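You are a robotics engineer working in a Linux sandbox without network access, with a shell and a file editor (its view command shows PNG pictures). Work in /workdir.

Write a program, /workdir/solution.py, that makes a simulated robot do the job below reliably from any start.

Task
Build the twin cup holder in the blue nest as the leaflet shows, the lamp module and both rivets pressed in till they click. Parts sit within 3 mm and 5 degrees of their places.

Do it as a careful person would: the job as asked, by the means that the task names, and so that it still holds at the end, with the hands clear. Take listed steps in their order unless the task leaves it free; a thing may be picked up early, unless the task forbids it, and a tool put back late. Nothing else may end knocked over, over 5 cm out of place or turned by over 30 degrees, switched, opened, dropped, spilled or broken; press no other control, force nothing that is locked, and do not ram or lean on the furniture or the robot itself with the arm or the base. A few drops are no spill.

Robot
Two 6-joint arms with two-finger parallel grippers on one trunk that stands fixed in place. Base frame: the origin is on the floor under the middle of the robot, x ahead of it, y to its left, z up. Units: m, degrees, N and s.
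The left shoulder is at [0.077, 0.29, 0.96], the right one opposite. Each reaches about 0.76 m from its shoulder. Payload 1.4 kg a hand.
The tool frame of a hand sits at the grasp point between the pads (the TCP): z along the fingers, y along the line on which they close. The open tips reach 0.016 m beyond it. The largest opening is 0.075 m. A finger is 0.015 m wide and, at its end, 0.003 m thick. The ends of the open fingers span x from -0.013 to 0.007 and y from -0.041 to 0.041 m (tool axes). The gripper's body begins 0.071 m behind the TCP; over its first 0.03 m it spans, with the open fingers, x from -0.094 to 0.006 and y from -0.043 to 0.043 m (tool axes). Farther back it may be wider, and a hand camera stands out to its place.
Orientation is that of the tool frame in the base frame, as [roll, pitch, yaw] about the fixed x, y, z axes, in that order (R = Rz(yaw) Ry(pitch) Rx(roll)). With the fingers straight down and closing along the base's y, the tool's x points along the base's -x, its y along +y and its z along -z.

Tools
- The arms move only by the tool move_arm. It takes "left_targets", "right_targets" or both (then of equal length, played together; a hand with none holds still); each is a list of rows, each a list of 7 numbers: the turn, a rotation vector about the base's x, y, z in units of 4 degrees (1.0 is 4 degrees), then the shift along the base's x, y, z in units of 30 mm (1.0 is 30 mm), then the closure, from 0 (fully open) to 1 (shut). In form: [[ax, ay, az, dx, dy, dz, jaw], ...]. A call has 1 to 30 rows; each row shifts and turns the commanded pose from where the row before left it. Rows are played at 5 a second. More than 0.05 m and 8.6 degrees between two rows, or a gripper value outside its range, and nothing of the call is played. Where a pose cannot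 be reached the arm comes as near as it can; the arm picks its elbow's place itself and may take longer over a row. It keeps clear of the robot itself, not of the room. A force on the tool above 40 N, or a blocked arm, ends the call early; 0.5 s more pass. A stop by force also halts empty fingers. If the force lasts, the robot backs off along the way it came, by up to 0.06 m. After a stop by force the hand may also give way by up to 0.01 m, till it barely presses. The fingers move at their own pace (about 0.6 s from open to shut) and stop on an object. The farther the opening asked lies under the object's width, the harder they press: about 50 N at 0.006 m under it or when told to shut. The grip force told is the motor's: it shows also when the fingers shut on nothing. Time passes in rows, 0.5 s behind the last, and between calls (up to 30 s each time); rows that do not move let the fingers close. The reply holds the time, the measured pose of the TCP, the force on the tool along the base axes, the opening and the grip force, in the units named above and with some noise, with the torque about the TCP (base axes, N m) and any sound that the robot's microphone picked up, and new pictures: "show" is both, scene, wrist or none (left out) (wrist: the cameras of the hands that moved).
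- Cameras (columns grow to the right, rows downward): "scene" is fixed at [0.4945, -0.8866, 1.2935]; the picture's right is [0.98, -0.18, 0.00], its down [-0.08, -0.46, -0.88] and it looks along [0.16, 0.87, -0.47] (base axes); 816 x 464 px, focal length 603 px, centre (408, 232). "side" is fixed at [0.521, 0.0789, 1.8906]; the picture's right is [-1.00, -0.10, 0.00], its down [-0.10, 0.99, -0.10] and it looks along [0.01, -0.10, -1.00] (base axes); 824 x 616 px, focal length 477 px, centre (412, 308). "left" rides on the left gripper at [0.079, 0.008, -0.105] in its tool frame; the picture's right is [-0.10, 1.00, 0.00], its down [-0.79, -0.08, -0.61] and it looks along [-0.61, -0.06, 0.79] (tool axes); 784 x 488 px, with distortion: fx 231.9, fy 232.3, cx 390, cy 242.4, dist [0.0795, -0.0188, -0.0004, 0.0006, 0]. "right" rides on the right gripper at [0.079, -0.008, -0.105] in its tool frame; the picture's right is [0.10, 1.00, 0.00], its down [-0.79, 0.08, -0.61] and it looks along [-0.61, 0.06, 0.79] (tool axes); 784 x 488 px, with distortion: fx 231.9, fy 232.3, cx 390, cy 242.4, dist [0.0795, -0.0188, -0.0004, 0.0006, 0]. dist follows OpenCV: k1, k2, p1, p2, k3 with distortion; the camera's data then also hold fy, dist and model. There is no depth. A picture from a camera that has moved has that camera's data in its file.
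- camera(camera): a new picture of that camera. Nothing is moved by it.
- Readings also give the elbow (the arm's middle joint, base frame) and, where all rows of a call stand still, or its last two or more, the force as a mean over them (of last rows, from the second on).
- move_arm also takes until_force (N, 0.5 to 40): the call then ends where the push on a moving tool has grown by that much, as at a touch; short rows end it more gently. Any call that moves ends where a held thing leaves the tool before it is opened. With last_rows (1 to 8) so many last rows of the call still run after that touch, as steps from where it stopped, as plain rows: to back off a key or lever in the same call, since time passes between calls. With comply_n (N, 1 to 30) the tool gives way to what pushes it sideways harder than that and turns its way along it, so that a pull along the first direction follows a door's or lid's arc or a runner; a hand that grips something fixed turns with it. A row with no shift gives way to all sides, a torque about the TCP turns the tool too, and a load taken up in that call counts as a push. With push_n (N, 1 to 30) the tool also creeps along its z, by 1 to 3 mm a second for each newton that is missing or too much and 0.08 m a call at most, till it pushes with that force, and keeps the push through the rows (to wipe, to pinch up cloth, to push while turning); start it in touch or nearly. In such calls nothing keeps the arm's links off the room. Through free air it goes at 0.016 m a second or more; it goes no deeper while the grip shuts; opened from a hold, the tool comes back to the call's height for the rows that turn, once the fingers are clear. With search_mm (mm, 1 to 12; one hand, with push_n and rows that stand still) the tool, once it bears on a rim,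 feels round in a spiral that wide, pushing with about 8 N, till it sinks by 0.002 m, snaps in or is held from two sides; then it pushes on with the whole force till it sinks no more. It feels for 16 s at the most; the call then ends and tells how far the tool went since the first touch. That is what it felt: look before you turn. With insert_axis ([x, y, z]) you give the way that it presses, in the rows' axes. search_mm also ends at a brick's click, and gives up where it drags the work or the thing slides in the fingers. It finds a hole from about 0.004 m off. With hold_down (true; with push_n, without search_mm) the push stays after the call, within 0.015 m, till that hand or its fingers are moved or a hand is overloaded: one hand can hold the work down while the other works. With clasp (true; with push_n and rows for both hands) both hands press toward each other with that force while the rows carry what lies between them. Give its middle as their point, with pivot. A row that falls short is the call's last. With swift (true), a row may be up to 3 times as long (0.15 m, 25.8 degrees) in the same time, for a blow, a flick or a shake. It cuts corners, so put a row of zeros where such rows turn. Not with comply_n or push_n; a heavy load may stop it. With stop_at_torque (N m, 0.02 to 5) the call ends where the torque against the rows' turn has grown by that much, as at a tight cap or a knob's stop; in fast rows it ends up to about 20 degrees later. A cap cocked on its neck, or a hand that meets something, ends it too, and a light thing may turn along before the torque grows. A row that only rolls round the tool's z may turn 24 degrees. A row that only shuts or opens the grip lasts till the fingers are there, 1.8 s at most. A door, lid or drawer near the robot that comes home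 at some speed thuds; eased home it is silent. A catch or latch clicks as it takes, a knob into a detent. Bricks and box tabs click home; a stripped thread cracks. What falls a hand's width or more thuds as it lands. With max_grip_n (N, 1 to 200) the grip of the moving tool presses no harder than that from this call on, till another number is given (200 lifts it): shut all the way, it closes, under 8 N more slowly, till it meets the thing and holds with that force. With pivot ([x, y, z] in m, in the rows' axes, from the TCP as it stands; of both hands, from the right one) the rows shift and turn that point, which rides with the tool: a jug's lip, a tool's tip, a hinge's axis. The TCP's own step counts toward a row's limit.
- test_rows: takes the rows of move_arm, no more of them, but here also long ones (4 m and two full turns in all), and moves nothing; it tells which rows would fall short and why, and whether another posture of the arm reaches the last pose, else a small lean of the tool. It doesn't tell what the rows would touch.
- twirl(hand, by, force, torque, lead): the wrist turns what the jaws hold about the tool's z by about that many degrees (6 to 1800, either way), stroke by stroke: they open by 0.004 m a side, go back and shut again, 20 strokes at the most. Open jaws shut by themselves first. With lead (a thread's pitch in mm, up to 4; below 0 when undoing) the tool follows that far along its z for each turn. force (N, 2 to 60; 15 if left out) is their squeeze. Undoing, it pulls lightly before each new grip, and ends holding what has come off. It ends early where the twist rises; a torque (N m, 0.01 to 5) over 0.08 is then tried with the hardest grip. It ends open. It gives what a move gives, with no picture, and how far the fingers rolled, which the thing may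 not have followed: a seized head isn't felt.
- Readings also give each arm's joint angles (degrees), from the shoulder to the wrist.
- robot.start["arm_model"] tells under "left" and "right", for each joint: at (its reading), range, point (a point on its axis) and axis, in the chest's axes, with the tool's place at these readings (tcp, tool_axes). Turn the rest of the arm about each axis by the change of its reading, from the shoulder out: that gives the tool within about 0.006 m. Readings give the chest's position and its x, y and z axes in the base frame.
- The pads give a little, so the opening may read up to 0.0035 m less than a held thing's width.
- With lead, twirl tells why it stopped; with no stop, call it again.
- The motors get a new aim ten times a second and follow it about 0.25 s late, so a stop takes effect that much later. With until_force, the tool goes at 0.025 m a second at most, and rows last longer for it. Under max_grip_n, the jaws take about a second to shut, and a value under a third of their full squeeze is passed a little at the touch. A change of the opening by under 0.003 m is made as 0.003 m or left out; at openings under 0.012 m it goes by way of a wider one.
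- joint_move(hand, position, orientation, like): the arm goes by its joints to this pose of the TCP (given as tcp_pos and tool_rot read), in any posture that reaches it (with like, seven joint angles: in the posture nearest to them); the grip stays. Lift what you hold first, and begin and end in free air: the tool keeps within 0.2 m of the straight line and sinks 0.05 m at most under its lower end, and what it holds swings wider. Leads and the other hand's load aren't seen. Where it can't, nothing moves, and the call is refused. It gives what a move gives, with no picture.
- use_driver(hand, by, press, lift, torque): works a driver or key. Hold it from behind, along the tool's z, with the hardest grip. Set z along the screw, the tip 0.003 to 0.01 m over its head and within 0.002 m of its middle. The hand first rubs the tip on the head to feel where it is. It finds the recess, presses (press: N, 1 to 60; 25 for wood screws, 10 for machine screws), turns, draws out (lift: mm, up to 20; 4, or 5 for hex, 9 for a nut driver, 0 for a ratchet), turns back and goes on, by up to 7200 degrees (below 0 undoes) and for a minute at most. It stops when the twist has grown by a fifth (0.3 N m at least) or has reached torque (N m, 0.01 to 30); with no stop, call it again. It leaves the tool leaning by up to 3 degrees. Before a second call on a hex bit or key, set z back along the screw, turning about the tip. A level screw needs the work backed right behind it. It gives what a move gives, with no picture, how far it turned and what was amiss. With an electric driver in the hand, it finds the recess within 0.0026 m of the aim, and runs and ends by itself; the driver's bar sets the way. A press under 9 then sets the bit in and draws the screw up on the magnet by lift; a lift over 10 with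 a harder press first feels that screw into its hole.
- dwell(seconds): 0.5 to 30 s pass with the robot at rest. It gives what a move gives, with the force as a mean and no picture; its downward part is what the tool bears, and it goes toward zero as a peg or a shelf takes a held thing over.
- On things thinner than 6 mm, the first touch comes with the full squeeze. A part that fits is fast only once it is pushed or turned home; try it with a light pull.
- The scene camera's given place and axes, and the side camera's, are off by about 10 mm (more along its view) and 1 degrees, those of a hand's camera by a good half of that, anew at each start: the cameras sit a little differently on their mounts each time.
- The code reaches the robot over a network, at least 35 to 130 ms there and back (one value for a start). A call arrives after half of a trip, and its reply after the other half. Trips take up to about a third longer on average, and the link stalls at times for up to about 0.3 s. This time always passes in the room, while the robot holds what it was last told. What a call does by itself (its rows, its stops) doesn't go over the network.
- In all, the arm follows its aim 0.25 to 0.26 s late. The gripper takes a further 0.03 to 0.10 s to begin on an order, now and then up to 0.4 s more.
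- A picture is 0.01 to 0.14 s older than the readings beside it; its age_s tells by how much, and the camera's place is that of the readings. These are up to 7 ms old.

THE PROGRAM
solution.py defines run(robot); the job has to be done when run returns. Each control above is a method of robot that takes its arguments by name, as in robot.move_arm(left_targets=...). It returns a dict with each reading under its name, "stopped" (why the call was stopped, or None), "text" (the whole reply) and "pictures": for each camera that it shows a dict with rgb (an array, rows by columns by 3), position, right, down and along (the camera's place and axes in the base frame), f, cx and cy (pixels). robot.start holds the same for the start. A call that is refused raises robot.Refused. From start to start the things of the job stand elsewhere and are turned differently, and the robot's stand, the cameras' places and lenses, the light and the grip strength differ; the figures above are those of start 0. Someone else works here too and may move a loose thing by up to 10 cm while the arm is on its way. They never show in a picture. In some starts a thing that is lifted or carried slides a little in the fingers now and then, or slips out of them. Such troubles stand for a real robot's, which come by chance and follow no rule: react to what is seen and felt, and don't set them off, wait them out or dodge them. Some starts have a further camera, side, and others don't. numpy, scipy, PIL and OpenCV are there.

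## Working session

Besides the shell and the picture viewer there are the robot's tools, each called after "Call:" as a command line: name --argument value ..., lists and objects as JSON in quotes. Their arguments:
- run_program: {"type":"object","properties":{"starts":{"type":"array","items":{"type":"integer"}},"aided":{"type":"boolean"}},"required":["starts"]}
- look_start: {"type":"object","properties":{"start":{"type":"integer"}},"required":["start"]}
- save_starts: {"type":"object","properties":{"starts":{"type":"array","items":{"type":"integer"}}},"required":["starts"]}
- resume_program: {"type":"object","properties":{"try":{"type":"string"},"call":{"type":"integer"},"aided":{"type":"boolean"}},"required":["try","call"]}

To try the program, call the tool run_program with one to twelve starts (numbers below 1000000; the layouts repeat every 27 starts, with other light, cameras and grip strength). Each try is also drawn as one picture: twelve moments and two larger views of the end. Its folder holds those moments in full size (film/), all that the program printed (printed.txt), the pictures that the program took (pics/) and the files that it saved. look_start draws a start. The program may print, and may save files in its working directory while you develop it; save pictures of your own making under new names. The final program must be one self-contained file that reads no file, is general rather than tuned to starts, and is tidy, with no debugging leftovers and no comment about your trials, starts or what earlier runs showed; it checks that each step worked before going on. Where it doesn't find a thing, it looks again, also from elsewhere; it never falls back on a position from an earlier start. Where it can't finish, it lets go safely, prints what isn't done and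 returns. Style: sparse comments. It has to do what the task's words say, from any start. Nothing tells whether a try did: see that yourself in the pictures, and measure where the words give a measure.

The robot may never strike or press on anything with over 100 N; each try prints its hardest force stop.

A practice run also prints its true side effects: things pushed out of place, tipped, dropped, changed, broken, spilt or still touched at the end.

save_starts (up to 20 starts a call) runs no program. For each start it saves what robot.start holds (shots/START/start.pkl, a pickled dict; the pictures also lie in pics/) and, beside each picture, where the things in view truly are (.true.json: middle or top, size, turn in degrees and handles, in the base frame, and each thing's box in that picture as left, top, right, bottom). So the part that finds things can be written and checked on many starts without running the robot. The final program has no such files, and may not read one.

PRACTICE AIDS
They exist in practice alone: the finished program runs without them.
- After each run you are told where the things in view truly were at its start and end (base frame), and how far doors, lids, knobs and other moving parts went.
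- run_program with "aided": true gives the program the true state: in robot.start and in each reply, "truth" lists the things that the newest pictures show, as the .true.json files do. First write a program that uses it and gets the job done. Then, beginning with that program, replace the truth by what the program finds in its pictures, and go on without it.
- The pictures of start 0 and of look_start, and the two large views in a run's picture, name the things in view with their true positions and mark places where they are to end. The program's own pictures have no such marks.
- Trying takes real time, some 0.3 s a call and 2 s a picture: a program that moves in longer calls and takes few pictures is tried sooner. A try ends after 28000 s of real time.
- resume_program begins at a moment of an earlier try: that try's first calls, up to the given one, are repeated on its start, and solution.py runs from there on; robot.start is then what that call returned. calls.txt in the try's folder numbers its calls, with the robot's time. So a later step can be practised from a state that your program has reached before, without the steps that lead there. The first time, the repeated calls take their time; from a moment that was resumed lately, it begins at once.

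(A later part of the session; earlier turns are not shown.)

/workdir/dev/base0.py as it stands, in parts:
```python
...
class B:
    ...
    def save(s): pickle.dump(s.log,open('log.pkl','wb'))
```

View /tmp/s89.png

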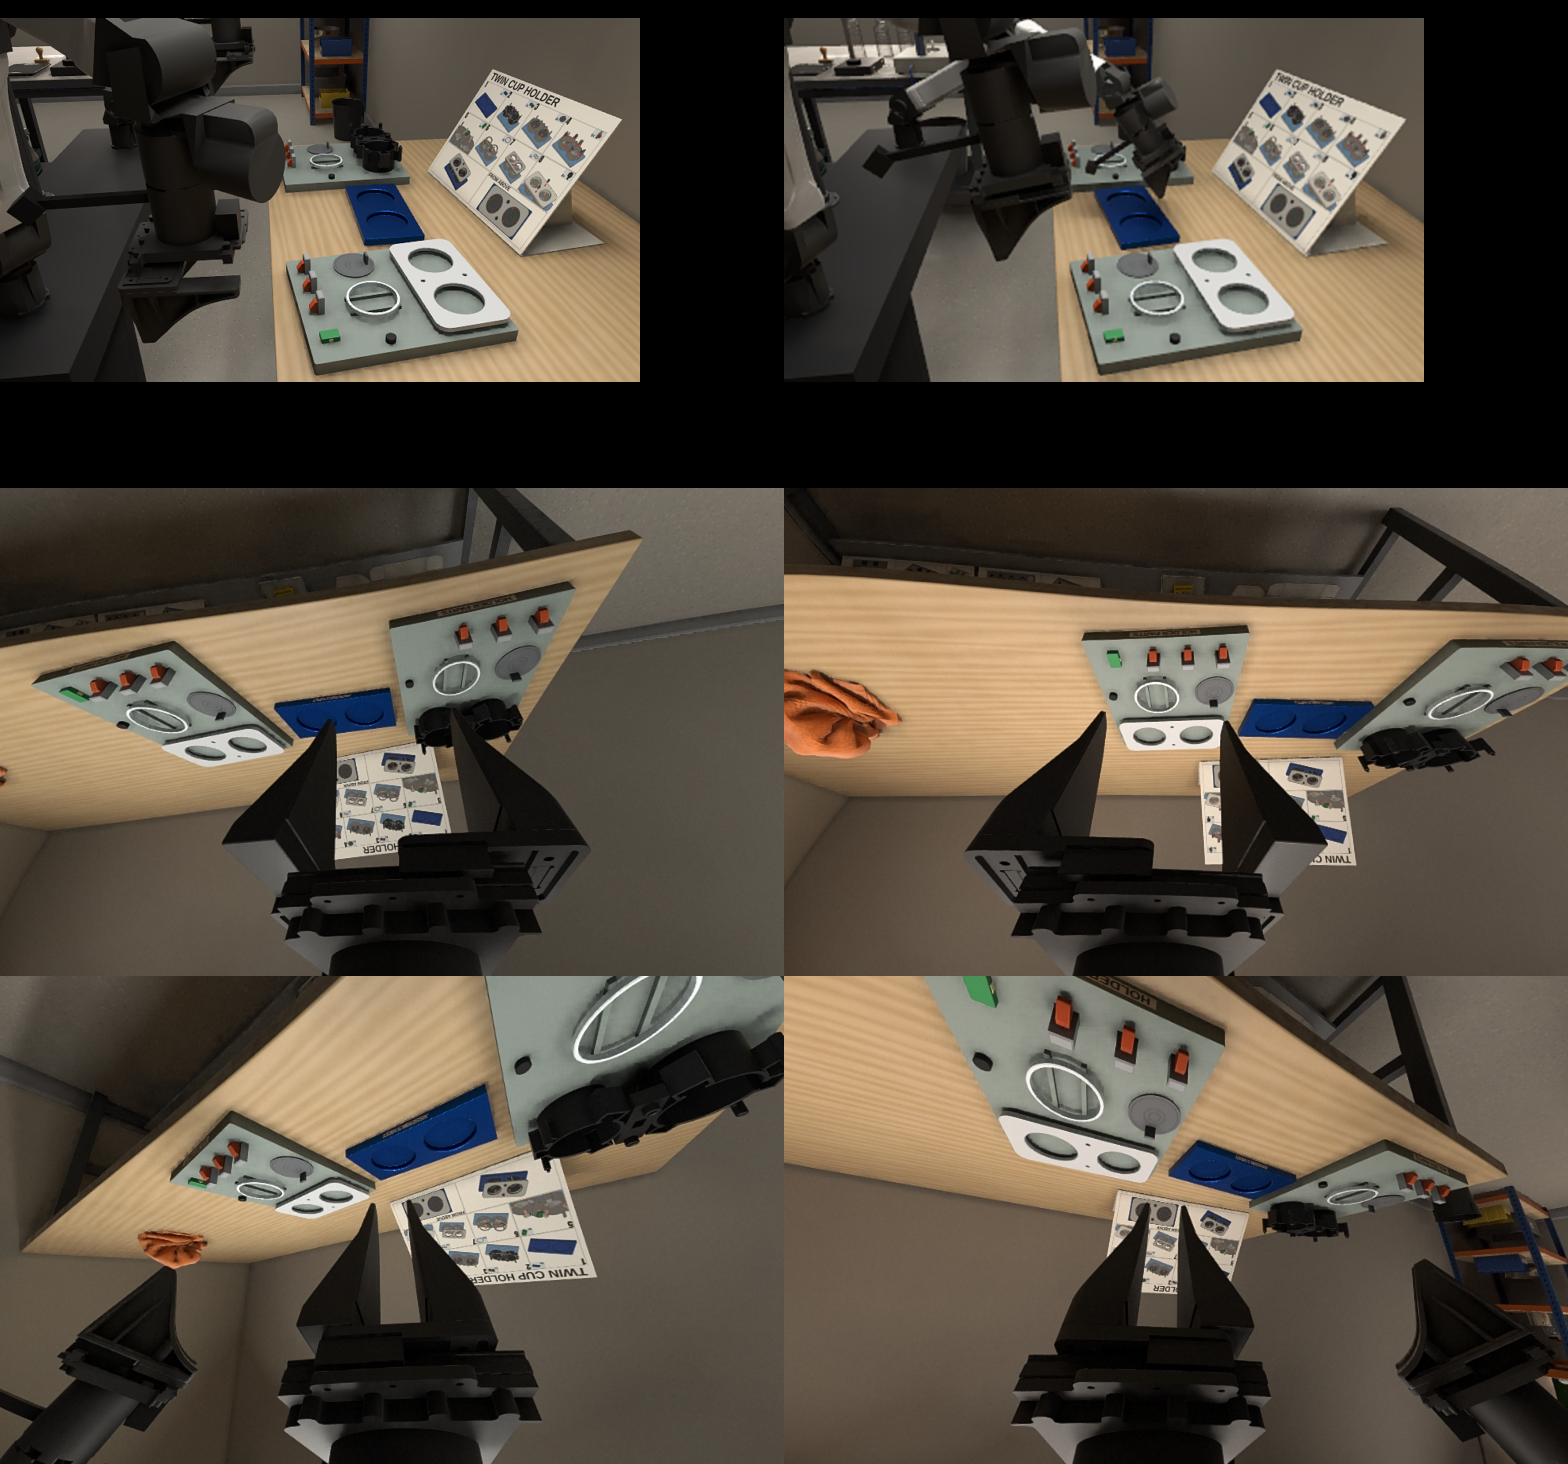

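```bash
cd /workdir && python3 - <<'EOF'
from PIL import Image
a = Image.open('runs/047_start89/film/00_0s.png').convert('RGB').crop((260, 90, 480, 270)).resize((880, 720), Image.LANCZOS)
b = Image.open('runs/047_start89/film/01_21s.png').convert('RGB').crop((260, 90, 480, 270)).resize((880, 720), Image.LANCZOS)
o = Image.new('RGB', (1760, 720)); o.paste(a, (0, 0)); o.paste(b, (880, 0)); o.save('/tmp/s89z.png')
EOF
grep -n "def " solution.py | head -150
```

```text
13:def pose(p=(0, 0, 0), turn=(0, 0, 0)):
21:def place(x=0.0, y=0.0, z=0.0, yaw=0.0):
26:def inv(T):
33:def raised(T, height):
37:def apply(T, points):
41:def turn_of(R):
45:def twist(T):
49:def yaw_of(T):
53:def lean_of(T):
57:def adjoint(T):
62:def norm(v):
66:def unit(v):
70:def spread(shift, turn):
78:    def __init__(self, shade=0.64):
81:    def add(self, points, faces, colour):
86:    def hull(self, points, colour):
93:    def block(self, levels, colour):
97:    def box(self, x0, x1, y0, y1, z0, z1, colour):
100:    def loft(self, rings, colour, closed=True):
113:    def lathe(self, profile, colour, x=0.0, y=0.0, n=20, arc=None):
118:    def done(self):
138:    def __init__(self, name, parent=None, local=None, mesh=None):
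143:    def T(self):
146:    def lineage(self):
149:    def pose_in(self, other):
152:    def hang_on(self, parent):
170:def rounded(x0, x1, y0, y1, r):
176:def twin_slab(half_x, half_y, corner, levels, hole, colour):
193:def tray_mesh(plate_rails):
204:def nest_mesh():
209:def housing_mesh():
234:def mat_mesh(squash=1.0):
242:def finger_mesh():
251:def lamp_mesh():
258:def ring_mesh():
264:def plate_mesh():
273:def rivet_mesh():
279:def jaw_mesh(side):
290:def palm_mesh():
299:    def __init__(self, picture, node):
308:    def project(self, X):
318:    def slope(self, X):
323:    def rays(self, uv):
328:    def inside(self, uv, margin=3):
331:    def colours(self, uv):
339:    def __init__(self, view, bodies):
356:    def __call__(self, rays):
380:    def __init__(self, view, bodies, wanted, gap=3.0):
415:    def world(self):
419:    def pixels(self):
422:    def response(self, offsets):
442:    def match(self, reach):
459:    def residual(self):
462:    def normal_equations(self, scale):
476:    def agreement(self, *bodies):
486:    def __init__(self):
489:    def node(self, name, parent=None, local=None, cov=None, mesh=None):
499:    def loosen(self, node, cov):
502:    def reset(self, node, cov):
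506:    def state(self):
509:    def restore(self, state):
514:    def lever(self, body, camera):
523:    def fuse(self, view, wanted, reaches=(8, 5, 3, 2, 1.5), prior=None):
543:    def sweep(self, view, wanted, node, trials, blur=2, count=1):
572:    def best_fit(self, view, wanted, node, slack, sweeps, enough, reaches=(8, 6, 4, 3, 2, 1.5), margin=0.05):
590:    def likeliest(self, view, body, guesses, cov, reaches=(8, 6, 4, 3, 2, 1.5)):
604:def grid(**axes):
623:def tool_pose(point, azimuth, tilt):
628:def wobble(shift, turn):
634:def spin(angles):
642:def least_step(J, error):
651:    def __init__(self, name, start, belief):
676:    def read(self, reply):
686:    def forward(self, q, as_read=False):
696:    def solve(self, poses, seed=(0, 40, 80, 30, 90, 0), as_read=False):
714:    def room(self, poses):
720:    def queue(self, joints):
727:    def pause(self, rows=1):
730:    def open_to(self, gap):
733:    def steps(self, a, b, step):
736:    def slide(self, goal, step=15):
744:    def hang(self):
750:    def travel(self, goal, floor=CLEAR_Z):
771:    def settle(self, goal, height=22):
779:    def plunge(self, goal, rows=4):
786:    def top_up(self, goal):
790:    def glide(self, way):
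796:    def rise(self, height):
799:    def strain(self, q, force, point=PAD):
804:    def bear(self, q, force, rows=3):
808:    def learn(self):
815:    def take(self, part, local):
822:    def release(self, parent):
830:    def resync(self):
841:    def __init__(self, thing):
849:    def __init__(self):
853:def on_table(shift, turn):
866:    def __init__(self, robot):
882:    def parts(self, name):
885:    def mistaken(self, part):
889:    def around(self, base):
893:    def scenery(self):
896:    def play(self, show="none", touching=False):
921:    def anchor(self, hand):
932:    def picture(self, hand):
942:    def fit_held(self, hand, view):
948:    def fit_scene(self, hand, view, bodies):
954:    def look(self, hand, thing):
971:    def spots(self, view, mask, height):
980:    def find_camera(self, hand, view):
989:    def find_tray(self, hand, view):
1007:    def find_nest(self, view):
1023:    def survey(self):
1057:    def __init__(self, grips, play, entry, caught, turns=1, slack=2):
1082:def grip_pose(grip, tilt):
1092:    def __init__(self, bodies):
1105:    def depths(self, poses, points, margin):
1111:    def depth(self, poses, points, margin):
1114:    def resting(self, mesh, poses):
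1125:    def crowding(self, tools, gap):
1132:def awkwardness(hand, tools, rise, relief, gap):
1138:def choose_grip(hand, part, seat, relief):
1153:def seats(side):
1162:def level(T, height):
1166:def towards(T, goal, shift, turn):
1173:def astray(part, T):
1178:def height_over(part, T):
1182:def nearest_turn(part, T):
1187:def sits_at(part, T):
1193:def stands_in(part, T):
1201:    def park(self, hand):
1206:    def make_way(self, hand):
1212:    def set_jaws(self, hand, gap):
1217:    def withdraw(self, hand):
1226:    def overlook(self, hand, T, k):
1240:    def seek_nest(self, hand):
1248:    def seek(self, hand, part, seat):
1270:    def hover(self, hand, thing, hold, heights):
1287:    def descend(self, hand, goal):
1298:    def fetch(self, hand, part, grip, tilt):
1314:    def let_go(self, hand, parent, play=7):
1326:    def shake(self, hand, goal):
1335:    def lower(self, hand, parent, seat, nudge):
1339:        def over(height):
1358:    def insert(self, hand, parent, seat):
1368:    def put_back(self, hand):
1386:    def press(self, hand, goal, forces):
1397:    def tamp(self, hand, part, seat):
1410:    def inspect(self, hand, part, seat):
1420:    def deliver(self, hand, parent, seat, clicks):
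```

View /tmp/s89z.png

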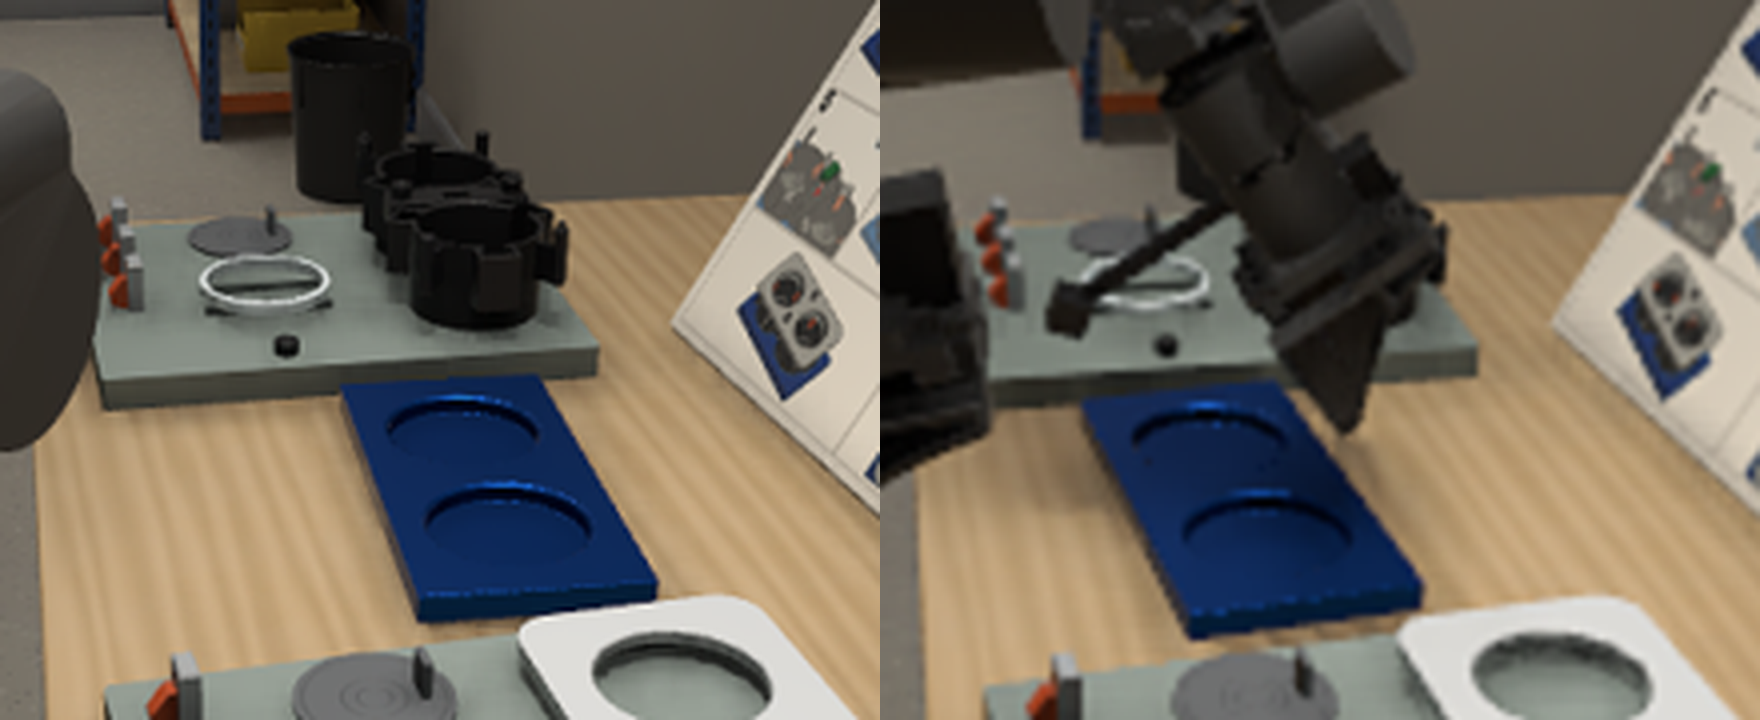

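```bash
cd /workdir && sed -n 156,296p solution.py
```

```text
# Shapes in millimetres: x points away from the robot, y along the holder, z up from the face a part rests on.
TABLE_Z = 0.74
TRAY_TOP, TRAY_FRONT, TRAY_BACK, TRAY_SIDE = 22, -252, 64, 130
NEST_X, NEST_Y, NEST_TOP, RECESS_R, RECESS_Z = 62, 125, 18, 43.1, 8
WELL_Y, WELL_R, WALL_R, FLOOR_Z, RIM_Z = 56, 39.1, 42.65, 4, 57.8
POCKET_R, POCKET_Z, POCKET_ANGLES = 48.4, 24, (90, 210, 330)
BOSS_X, POST_Z, PLATE_THICK = 38, 68, 8

WOOD, WALL, TRAY, BLUE = (185, 150, 112), (100, 90, 80), (118, 124, 113), (45, 85, 160)
BLACK, GREY, WHITE, RUBBER = (40, 40, 41), (148, 143, 141), (222, 215, 210), (94, 91, 90)
ORANGE, GREEN, STEEL, BEIGE = (175, 68, 34), (64, 134, 76), (64, 60, 56), (200, 180, 140)


def rounded(x0, x1, y0, y1, r):
    a = np.linspace(0, 90, 5) * DEG
    corners = ((x1 - r, y1 - r), (x0 + r, y1 - r), (x0 + r, y0 + r), (x1 - r, y0 + r))
    return [(x + r * np.cos(b), y + r * np.sin(b)) for k, (x, y) in enumerate(corners) for b in a + k * np.pi / 2]


def twin_slab(half_x, half_y, corner, levels, hole, colour):
    """Slab with a hole of the given (radius, z) profile at each well."""
    a = np.linspace(0, 90, 7) * DEG
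    side = [(half_x, y) for y in np.linspace(0, half_y - corner, 8)[:-1]]
    side += list(zip(half_x - corner + corner * np.cos(a), half_y - corner + corner * np.sin(a)))
    edge = np.array([(x, 0) for x in np.linspace(-half_x, half_x, 12)[1:-1]] + side
                    + [(x, half_y) for x in np.linspace(half_x - corner, corner - half_x, 8)[1:-1]]
                    + [(-x, y) for x, y in side[::-1]])
    b = np.arctan2(-WELL_Y, edge[0, 0]) + np.arange(len(edge)) * 2 * np.pi / len(edge)
    mesh = Mesh()
    for yaw in (0, 180):
        mesh.at = place(yaw=yaw)
        mesh.loft([np.c_[edge, np.full(len(b), z)] for z in levels]
                  + [np.c_[r * np.cos(b), WELL_Y + r * np.sin(b), np.full(len(b), z)] for r, z in hole], colour)
    return mesh


def tray_mesh(plate_rails):
    mesh = Mesh()
    mesh.hull([(x, y, z) for x, y in rounded(TRAY_FRONT, TRAY_BACK, -TRAY_SIDE, TRAY_SIDE, 6)
               for z in (-TRAY_TOP, 0)], TRAY)
    for y in (-42, -6):
        mesh.box(-176, -92, y - 2.6, y + 2.6, 0, 7, TRAY)
    for y in (-105.3, 0, 105.3) if plate_rails else ():
        mesh.box(-50, 50, y - 3.6, y + 3.6, 0, 7, TRAY)
    return mesh.done()


def nest_mesh():
    hole = [(RECESS_R + 1.5, NEST_TOP), (RECESS_R, NEST_TOP - 1.5), (RECESS_R, RECESS_Z), (0, RECESS_Z), (0, 2)]
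    return twin_slab(NEST_X, NEST_Y, 0.01, (2, NEST_TOP), hole, BLUE).done()


def housing_mesh():
    mesh = Mesh()
    for yaw in (0, 180):
        for angle in POCKET_ANGLES:
            mesh.at = place(yaw=yaw) @ place(y=WELL_Y, yaw=angle)
            mesh.lathe([(WALL_R, 30), (WALL_R, RIM_Z), (WELL_R, RIM_Z), (WELL_R, 30)], BLACK, n=11, arc=(9.5, 110.5))
            mesh.box(54.1, 56.9, -13.4, 13.4, POCKET_Z - 2, RIM_Z, BLACK)
            mesh.box(WELL_R + 1, 56.9, -13.4, 13.4, POCKET_Z - 2, POCKET_Z, BLACK)
            for s in (-1, 1):
                mesh.box(WELL_R - 0.5, 56.9, s * 10.6, s * 13.4, POCKET_Z - 2, RIM_Z, BLACK)
        mesh.at = place(yaw=yaw)
        mesh.lathe([(0, 0), (WALL_R, 0), (WALL_R, 30), (WELL_R, 30), (WELL_R, FLOOR_Z), (0, FLOOR_Z)],
                   BLACK, y=WELL_Y, n=36)
        mesh.box(9.35, 47, -13.9, 13.9, 40, RIM_Z, BLACK)
        mesh.box(-9.35, 9.35, 5.33, 13.9, 40, RIM_Z, BLACK)
        mesh.lathe([(6.85, RIM_Z), (6.85, POST_Z), (3.2, POST_Z), (3.2, RIM_Z)], BLACK, x=BOSS_X, n=14)
        for x in (-43, 43):
            mesh.lathe([(0, 30), (4.9, 30), (4.9, POST_Z), (0, POST_Z)], BLACK, x=x, y=97.1, n=12)
            mesh.hull([(x * t + s * np.sign(x), WELL_Y + 41.1 * t - s, z) for t in (0.7, 0.95) for s in (-1.1, 1.1)
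                       for z in (30, 55.6)], BLACK)
        mesh.lathe([(0, POST_Z), (2.4, POST_Z), (2.4, 71.5), (1.2, 73), (0, 73)], BLACK, x=-43, y=97.1, n=10)
    mesh.box(-9.35, 9.35, -5.33, 5.33, 40, 45, BLACK)
    return mesh.done()


def mat_mesh(squash=1.0):
    mesh = Mesh()
    mesh.at = np.diag([1, squash, 1, 1])
    mesh.lathe([(0, 0), (37.5, 0), (37.5, 4.1), (0, 4.1)], RUBBER, n=48)
    mesh.box(20.3, 24.7, -7.5, 7.5, 4.1, 23.4, RUBBER)
    return mesh.done()


def finger_mesh():
    mesh = Mesh()
    mesh.block([(-3.5, 3.5, -8.4, 8.4, 0), (-5, 5, -10, 10, 1.6), (-5, 5, -10, 10, 42.5), (-3.5, 3.5, -8.4, 8.4, 44.1)],
               GREY)
    nose = ((5, 10.3), (17.2, 16.2), (17.2, 21.1), (9.3, 31.9), (5, 31.9))
    mesh.hull([(-x, y, z) for y in (-5.5, 5.5) for x, z in nose], ORANGE)
    return mesh.done()


def lamp_mesh():
    mesh = Mesh()
    mesh.box(-13.85, 13.85, -8.8, 8.8, 0, 9.4, GREEN)
    mesh.block([(-7.5, 7.5, -3.5, 3.5, -12), (-8.8, 8.8, -4.8, 4.8, -10.5), (-8.8, 8.8, -4.8, 4.8, 0)], BEIGE)
    return mesh.done()


def ring_mesh():
    mesh = Mesh()
    mesh.lathe([(42.65, 0), (42.65, 8.8), (39, 8.8), (39, 0)], WHITE, n=48)
    return mesh.done()


def plate_mesh():
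    hole = [(40.6, PLATE_THICK), (39.5, PLATE_THICK - 1.1), (39.5, 0)]
    mesh = twin_slab(61, 119, 20.4, (0, PLATE_THICK), hole, WHITE)
    for x in (-BOSS_X, BOSS_X):
        mesh.lathe([(0, PLATE_THICK), (4.6, PLATE_THICK), (4.6, PLATE_THICK + 0.05), (0, PLATE_THICK + 0.05)],
                   STEEL, x=x, n=14)
    return mesh.done()


def rivet_mesh():
    mesh = Mesh(shade=0)
    mesh.lathe([(0, -18), (1.8, -18), (3, -16), (3, 0), (6.9, 0), (8, 1.1), (8, 9.1), (6.9, 10.2), (0, 10.2)], BLACK)
    return mesh.done()


def jaw_mesh(side):
    """One finger of a gripper in tool axes, its pad at y = 0."""
    sections = ((-60, -66, 3.5, 26.4), (-48.7, -56.8, 3.16, 23.2), (-33.7, -43, 2.29, 16.95), (-17.7, -29.5, 1.27, 10),
                (-5.7, -23.8, 0.56, 6.38), (4.3, -14.6, 0.05, 4.85), (16, -4.6, 0.1, 2.75))
    rings = [np.array([(back, inner, z), (6.4, inner, z), (6.4, outer, z), (back, inner + 1, z)])[::side] * [1, side, 1]
             for z, back, inner, outer in sections]
    mesh = Mesh()
    mesh.loft([np.tile(rings[0].mean(0), (4, 1))] + rings + [np.tile(rings[-1].mean(0), (4, 1))], STEEL)
    return mesh.done()


def palm_mesh():
    mesh = Mesh()
    mesh.box(-94, 9, -66, 66, -190, -50, STEEL)
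    return mesh.done()


class View:
```

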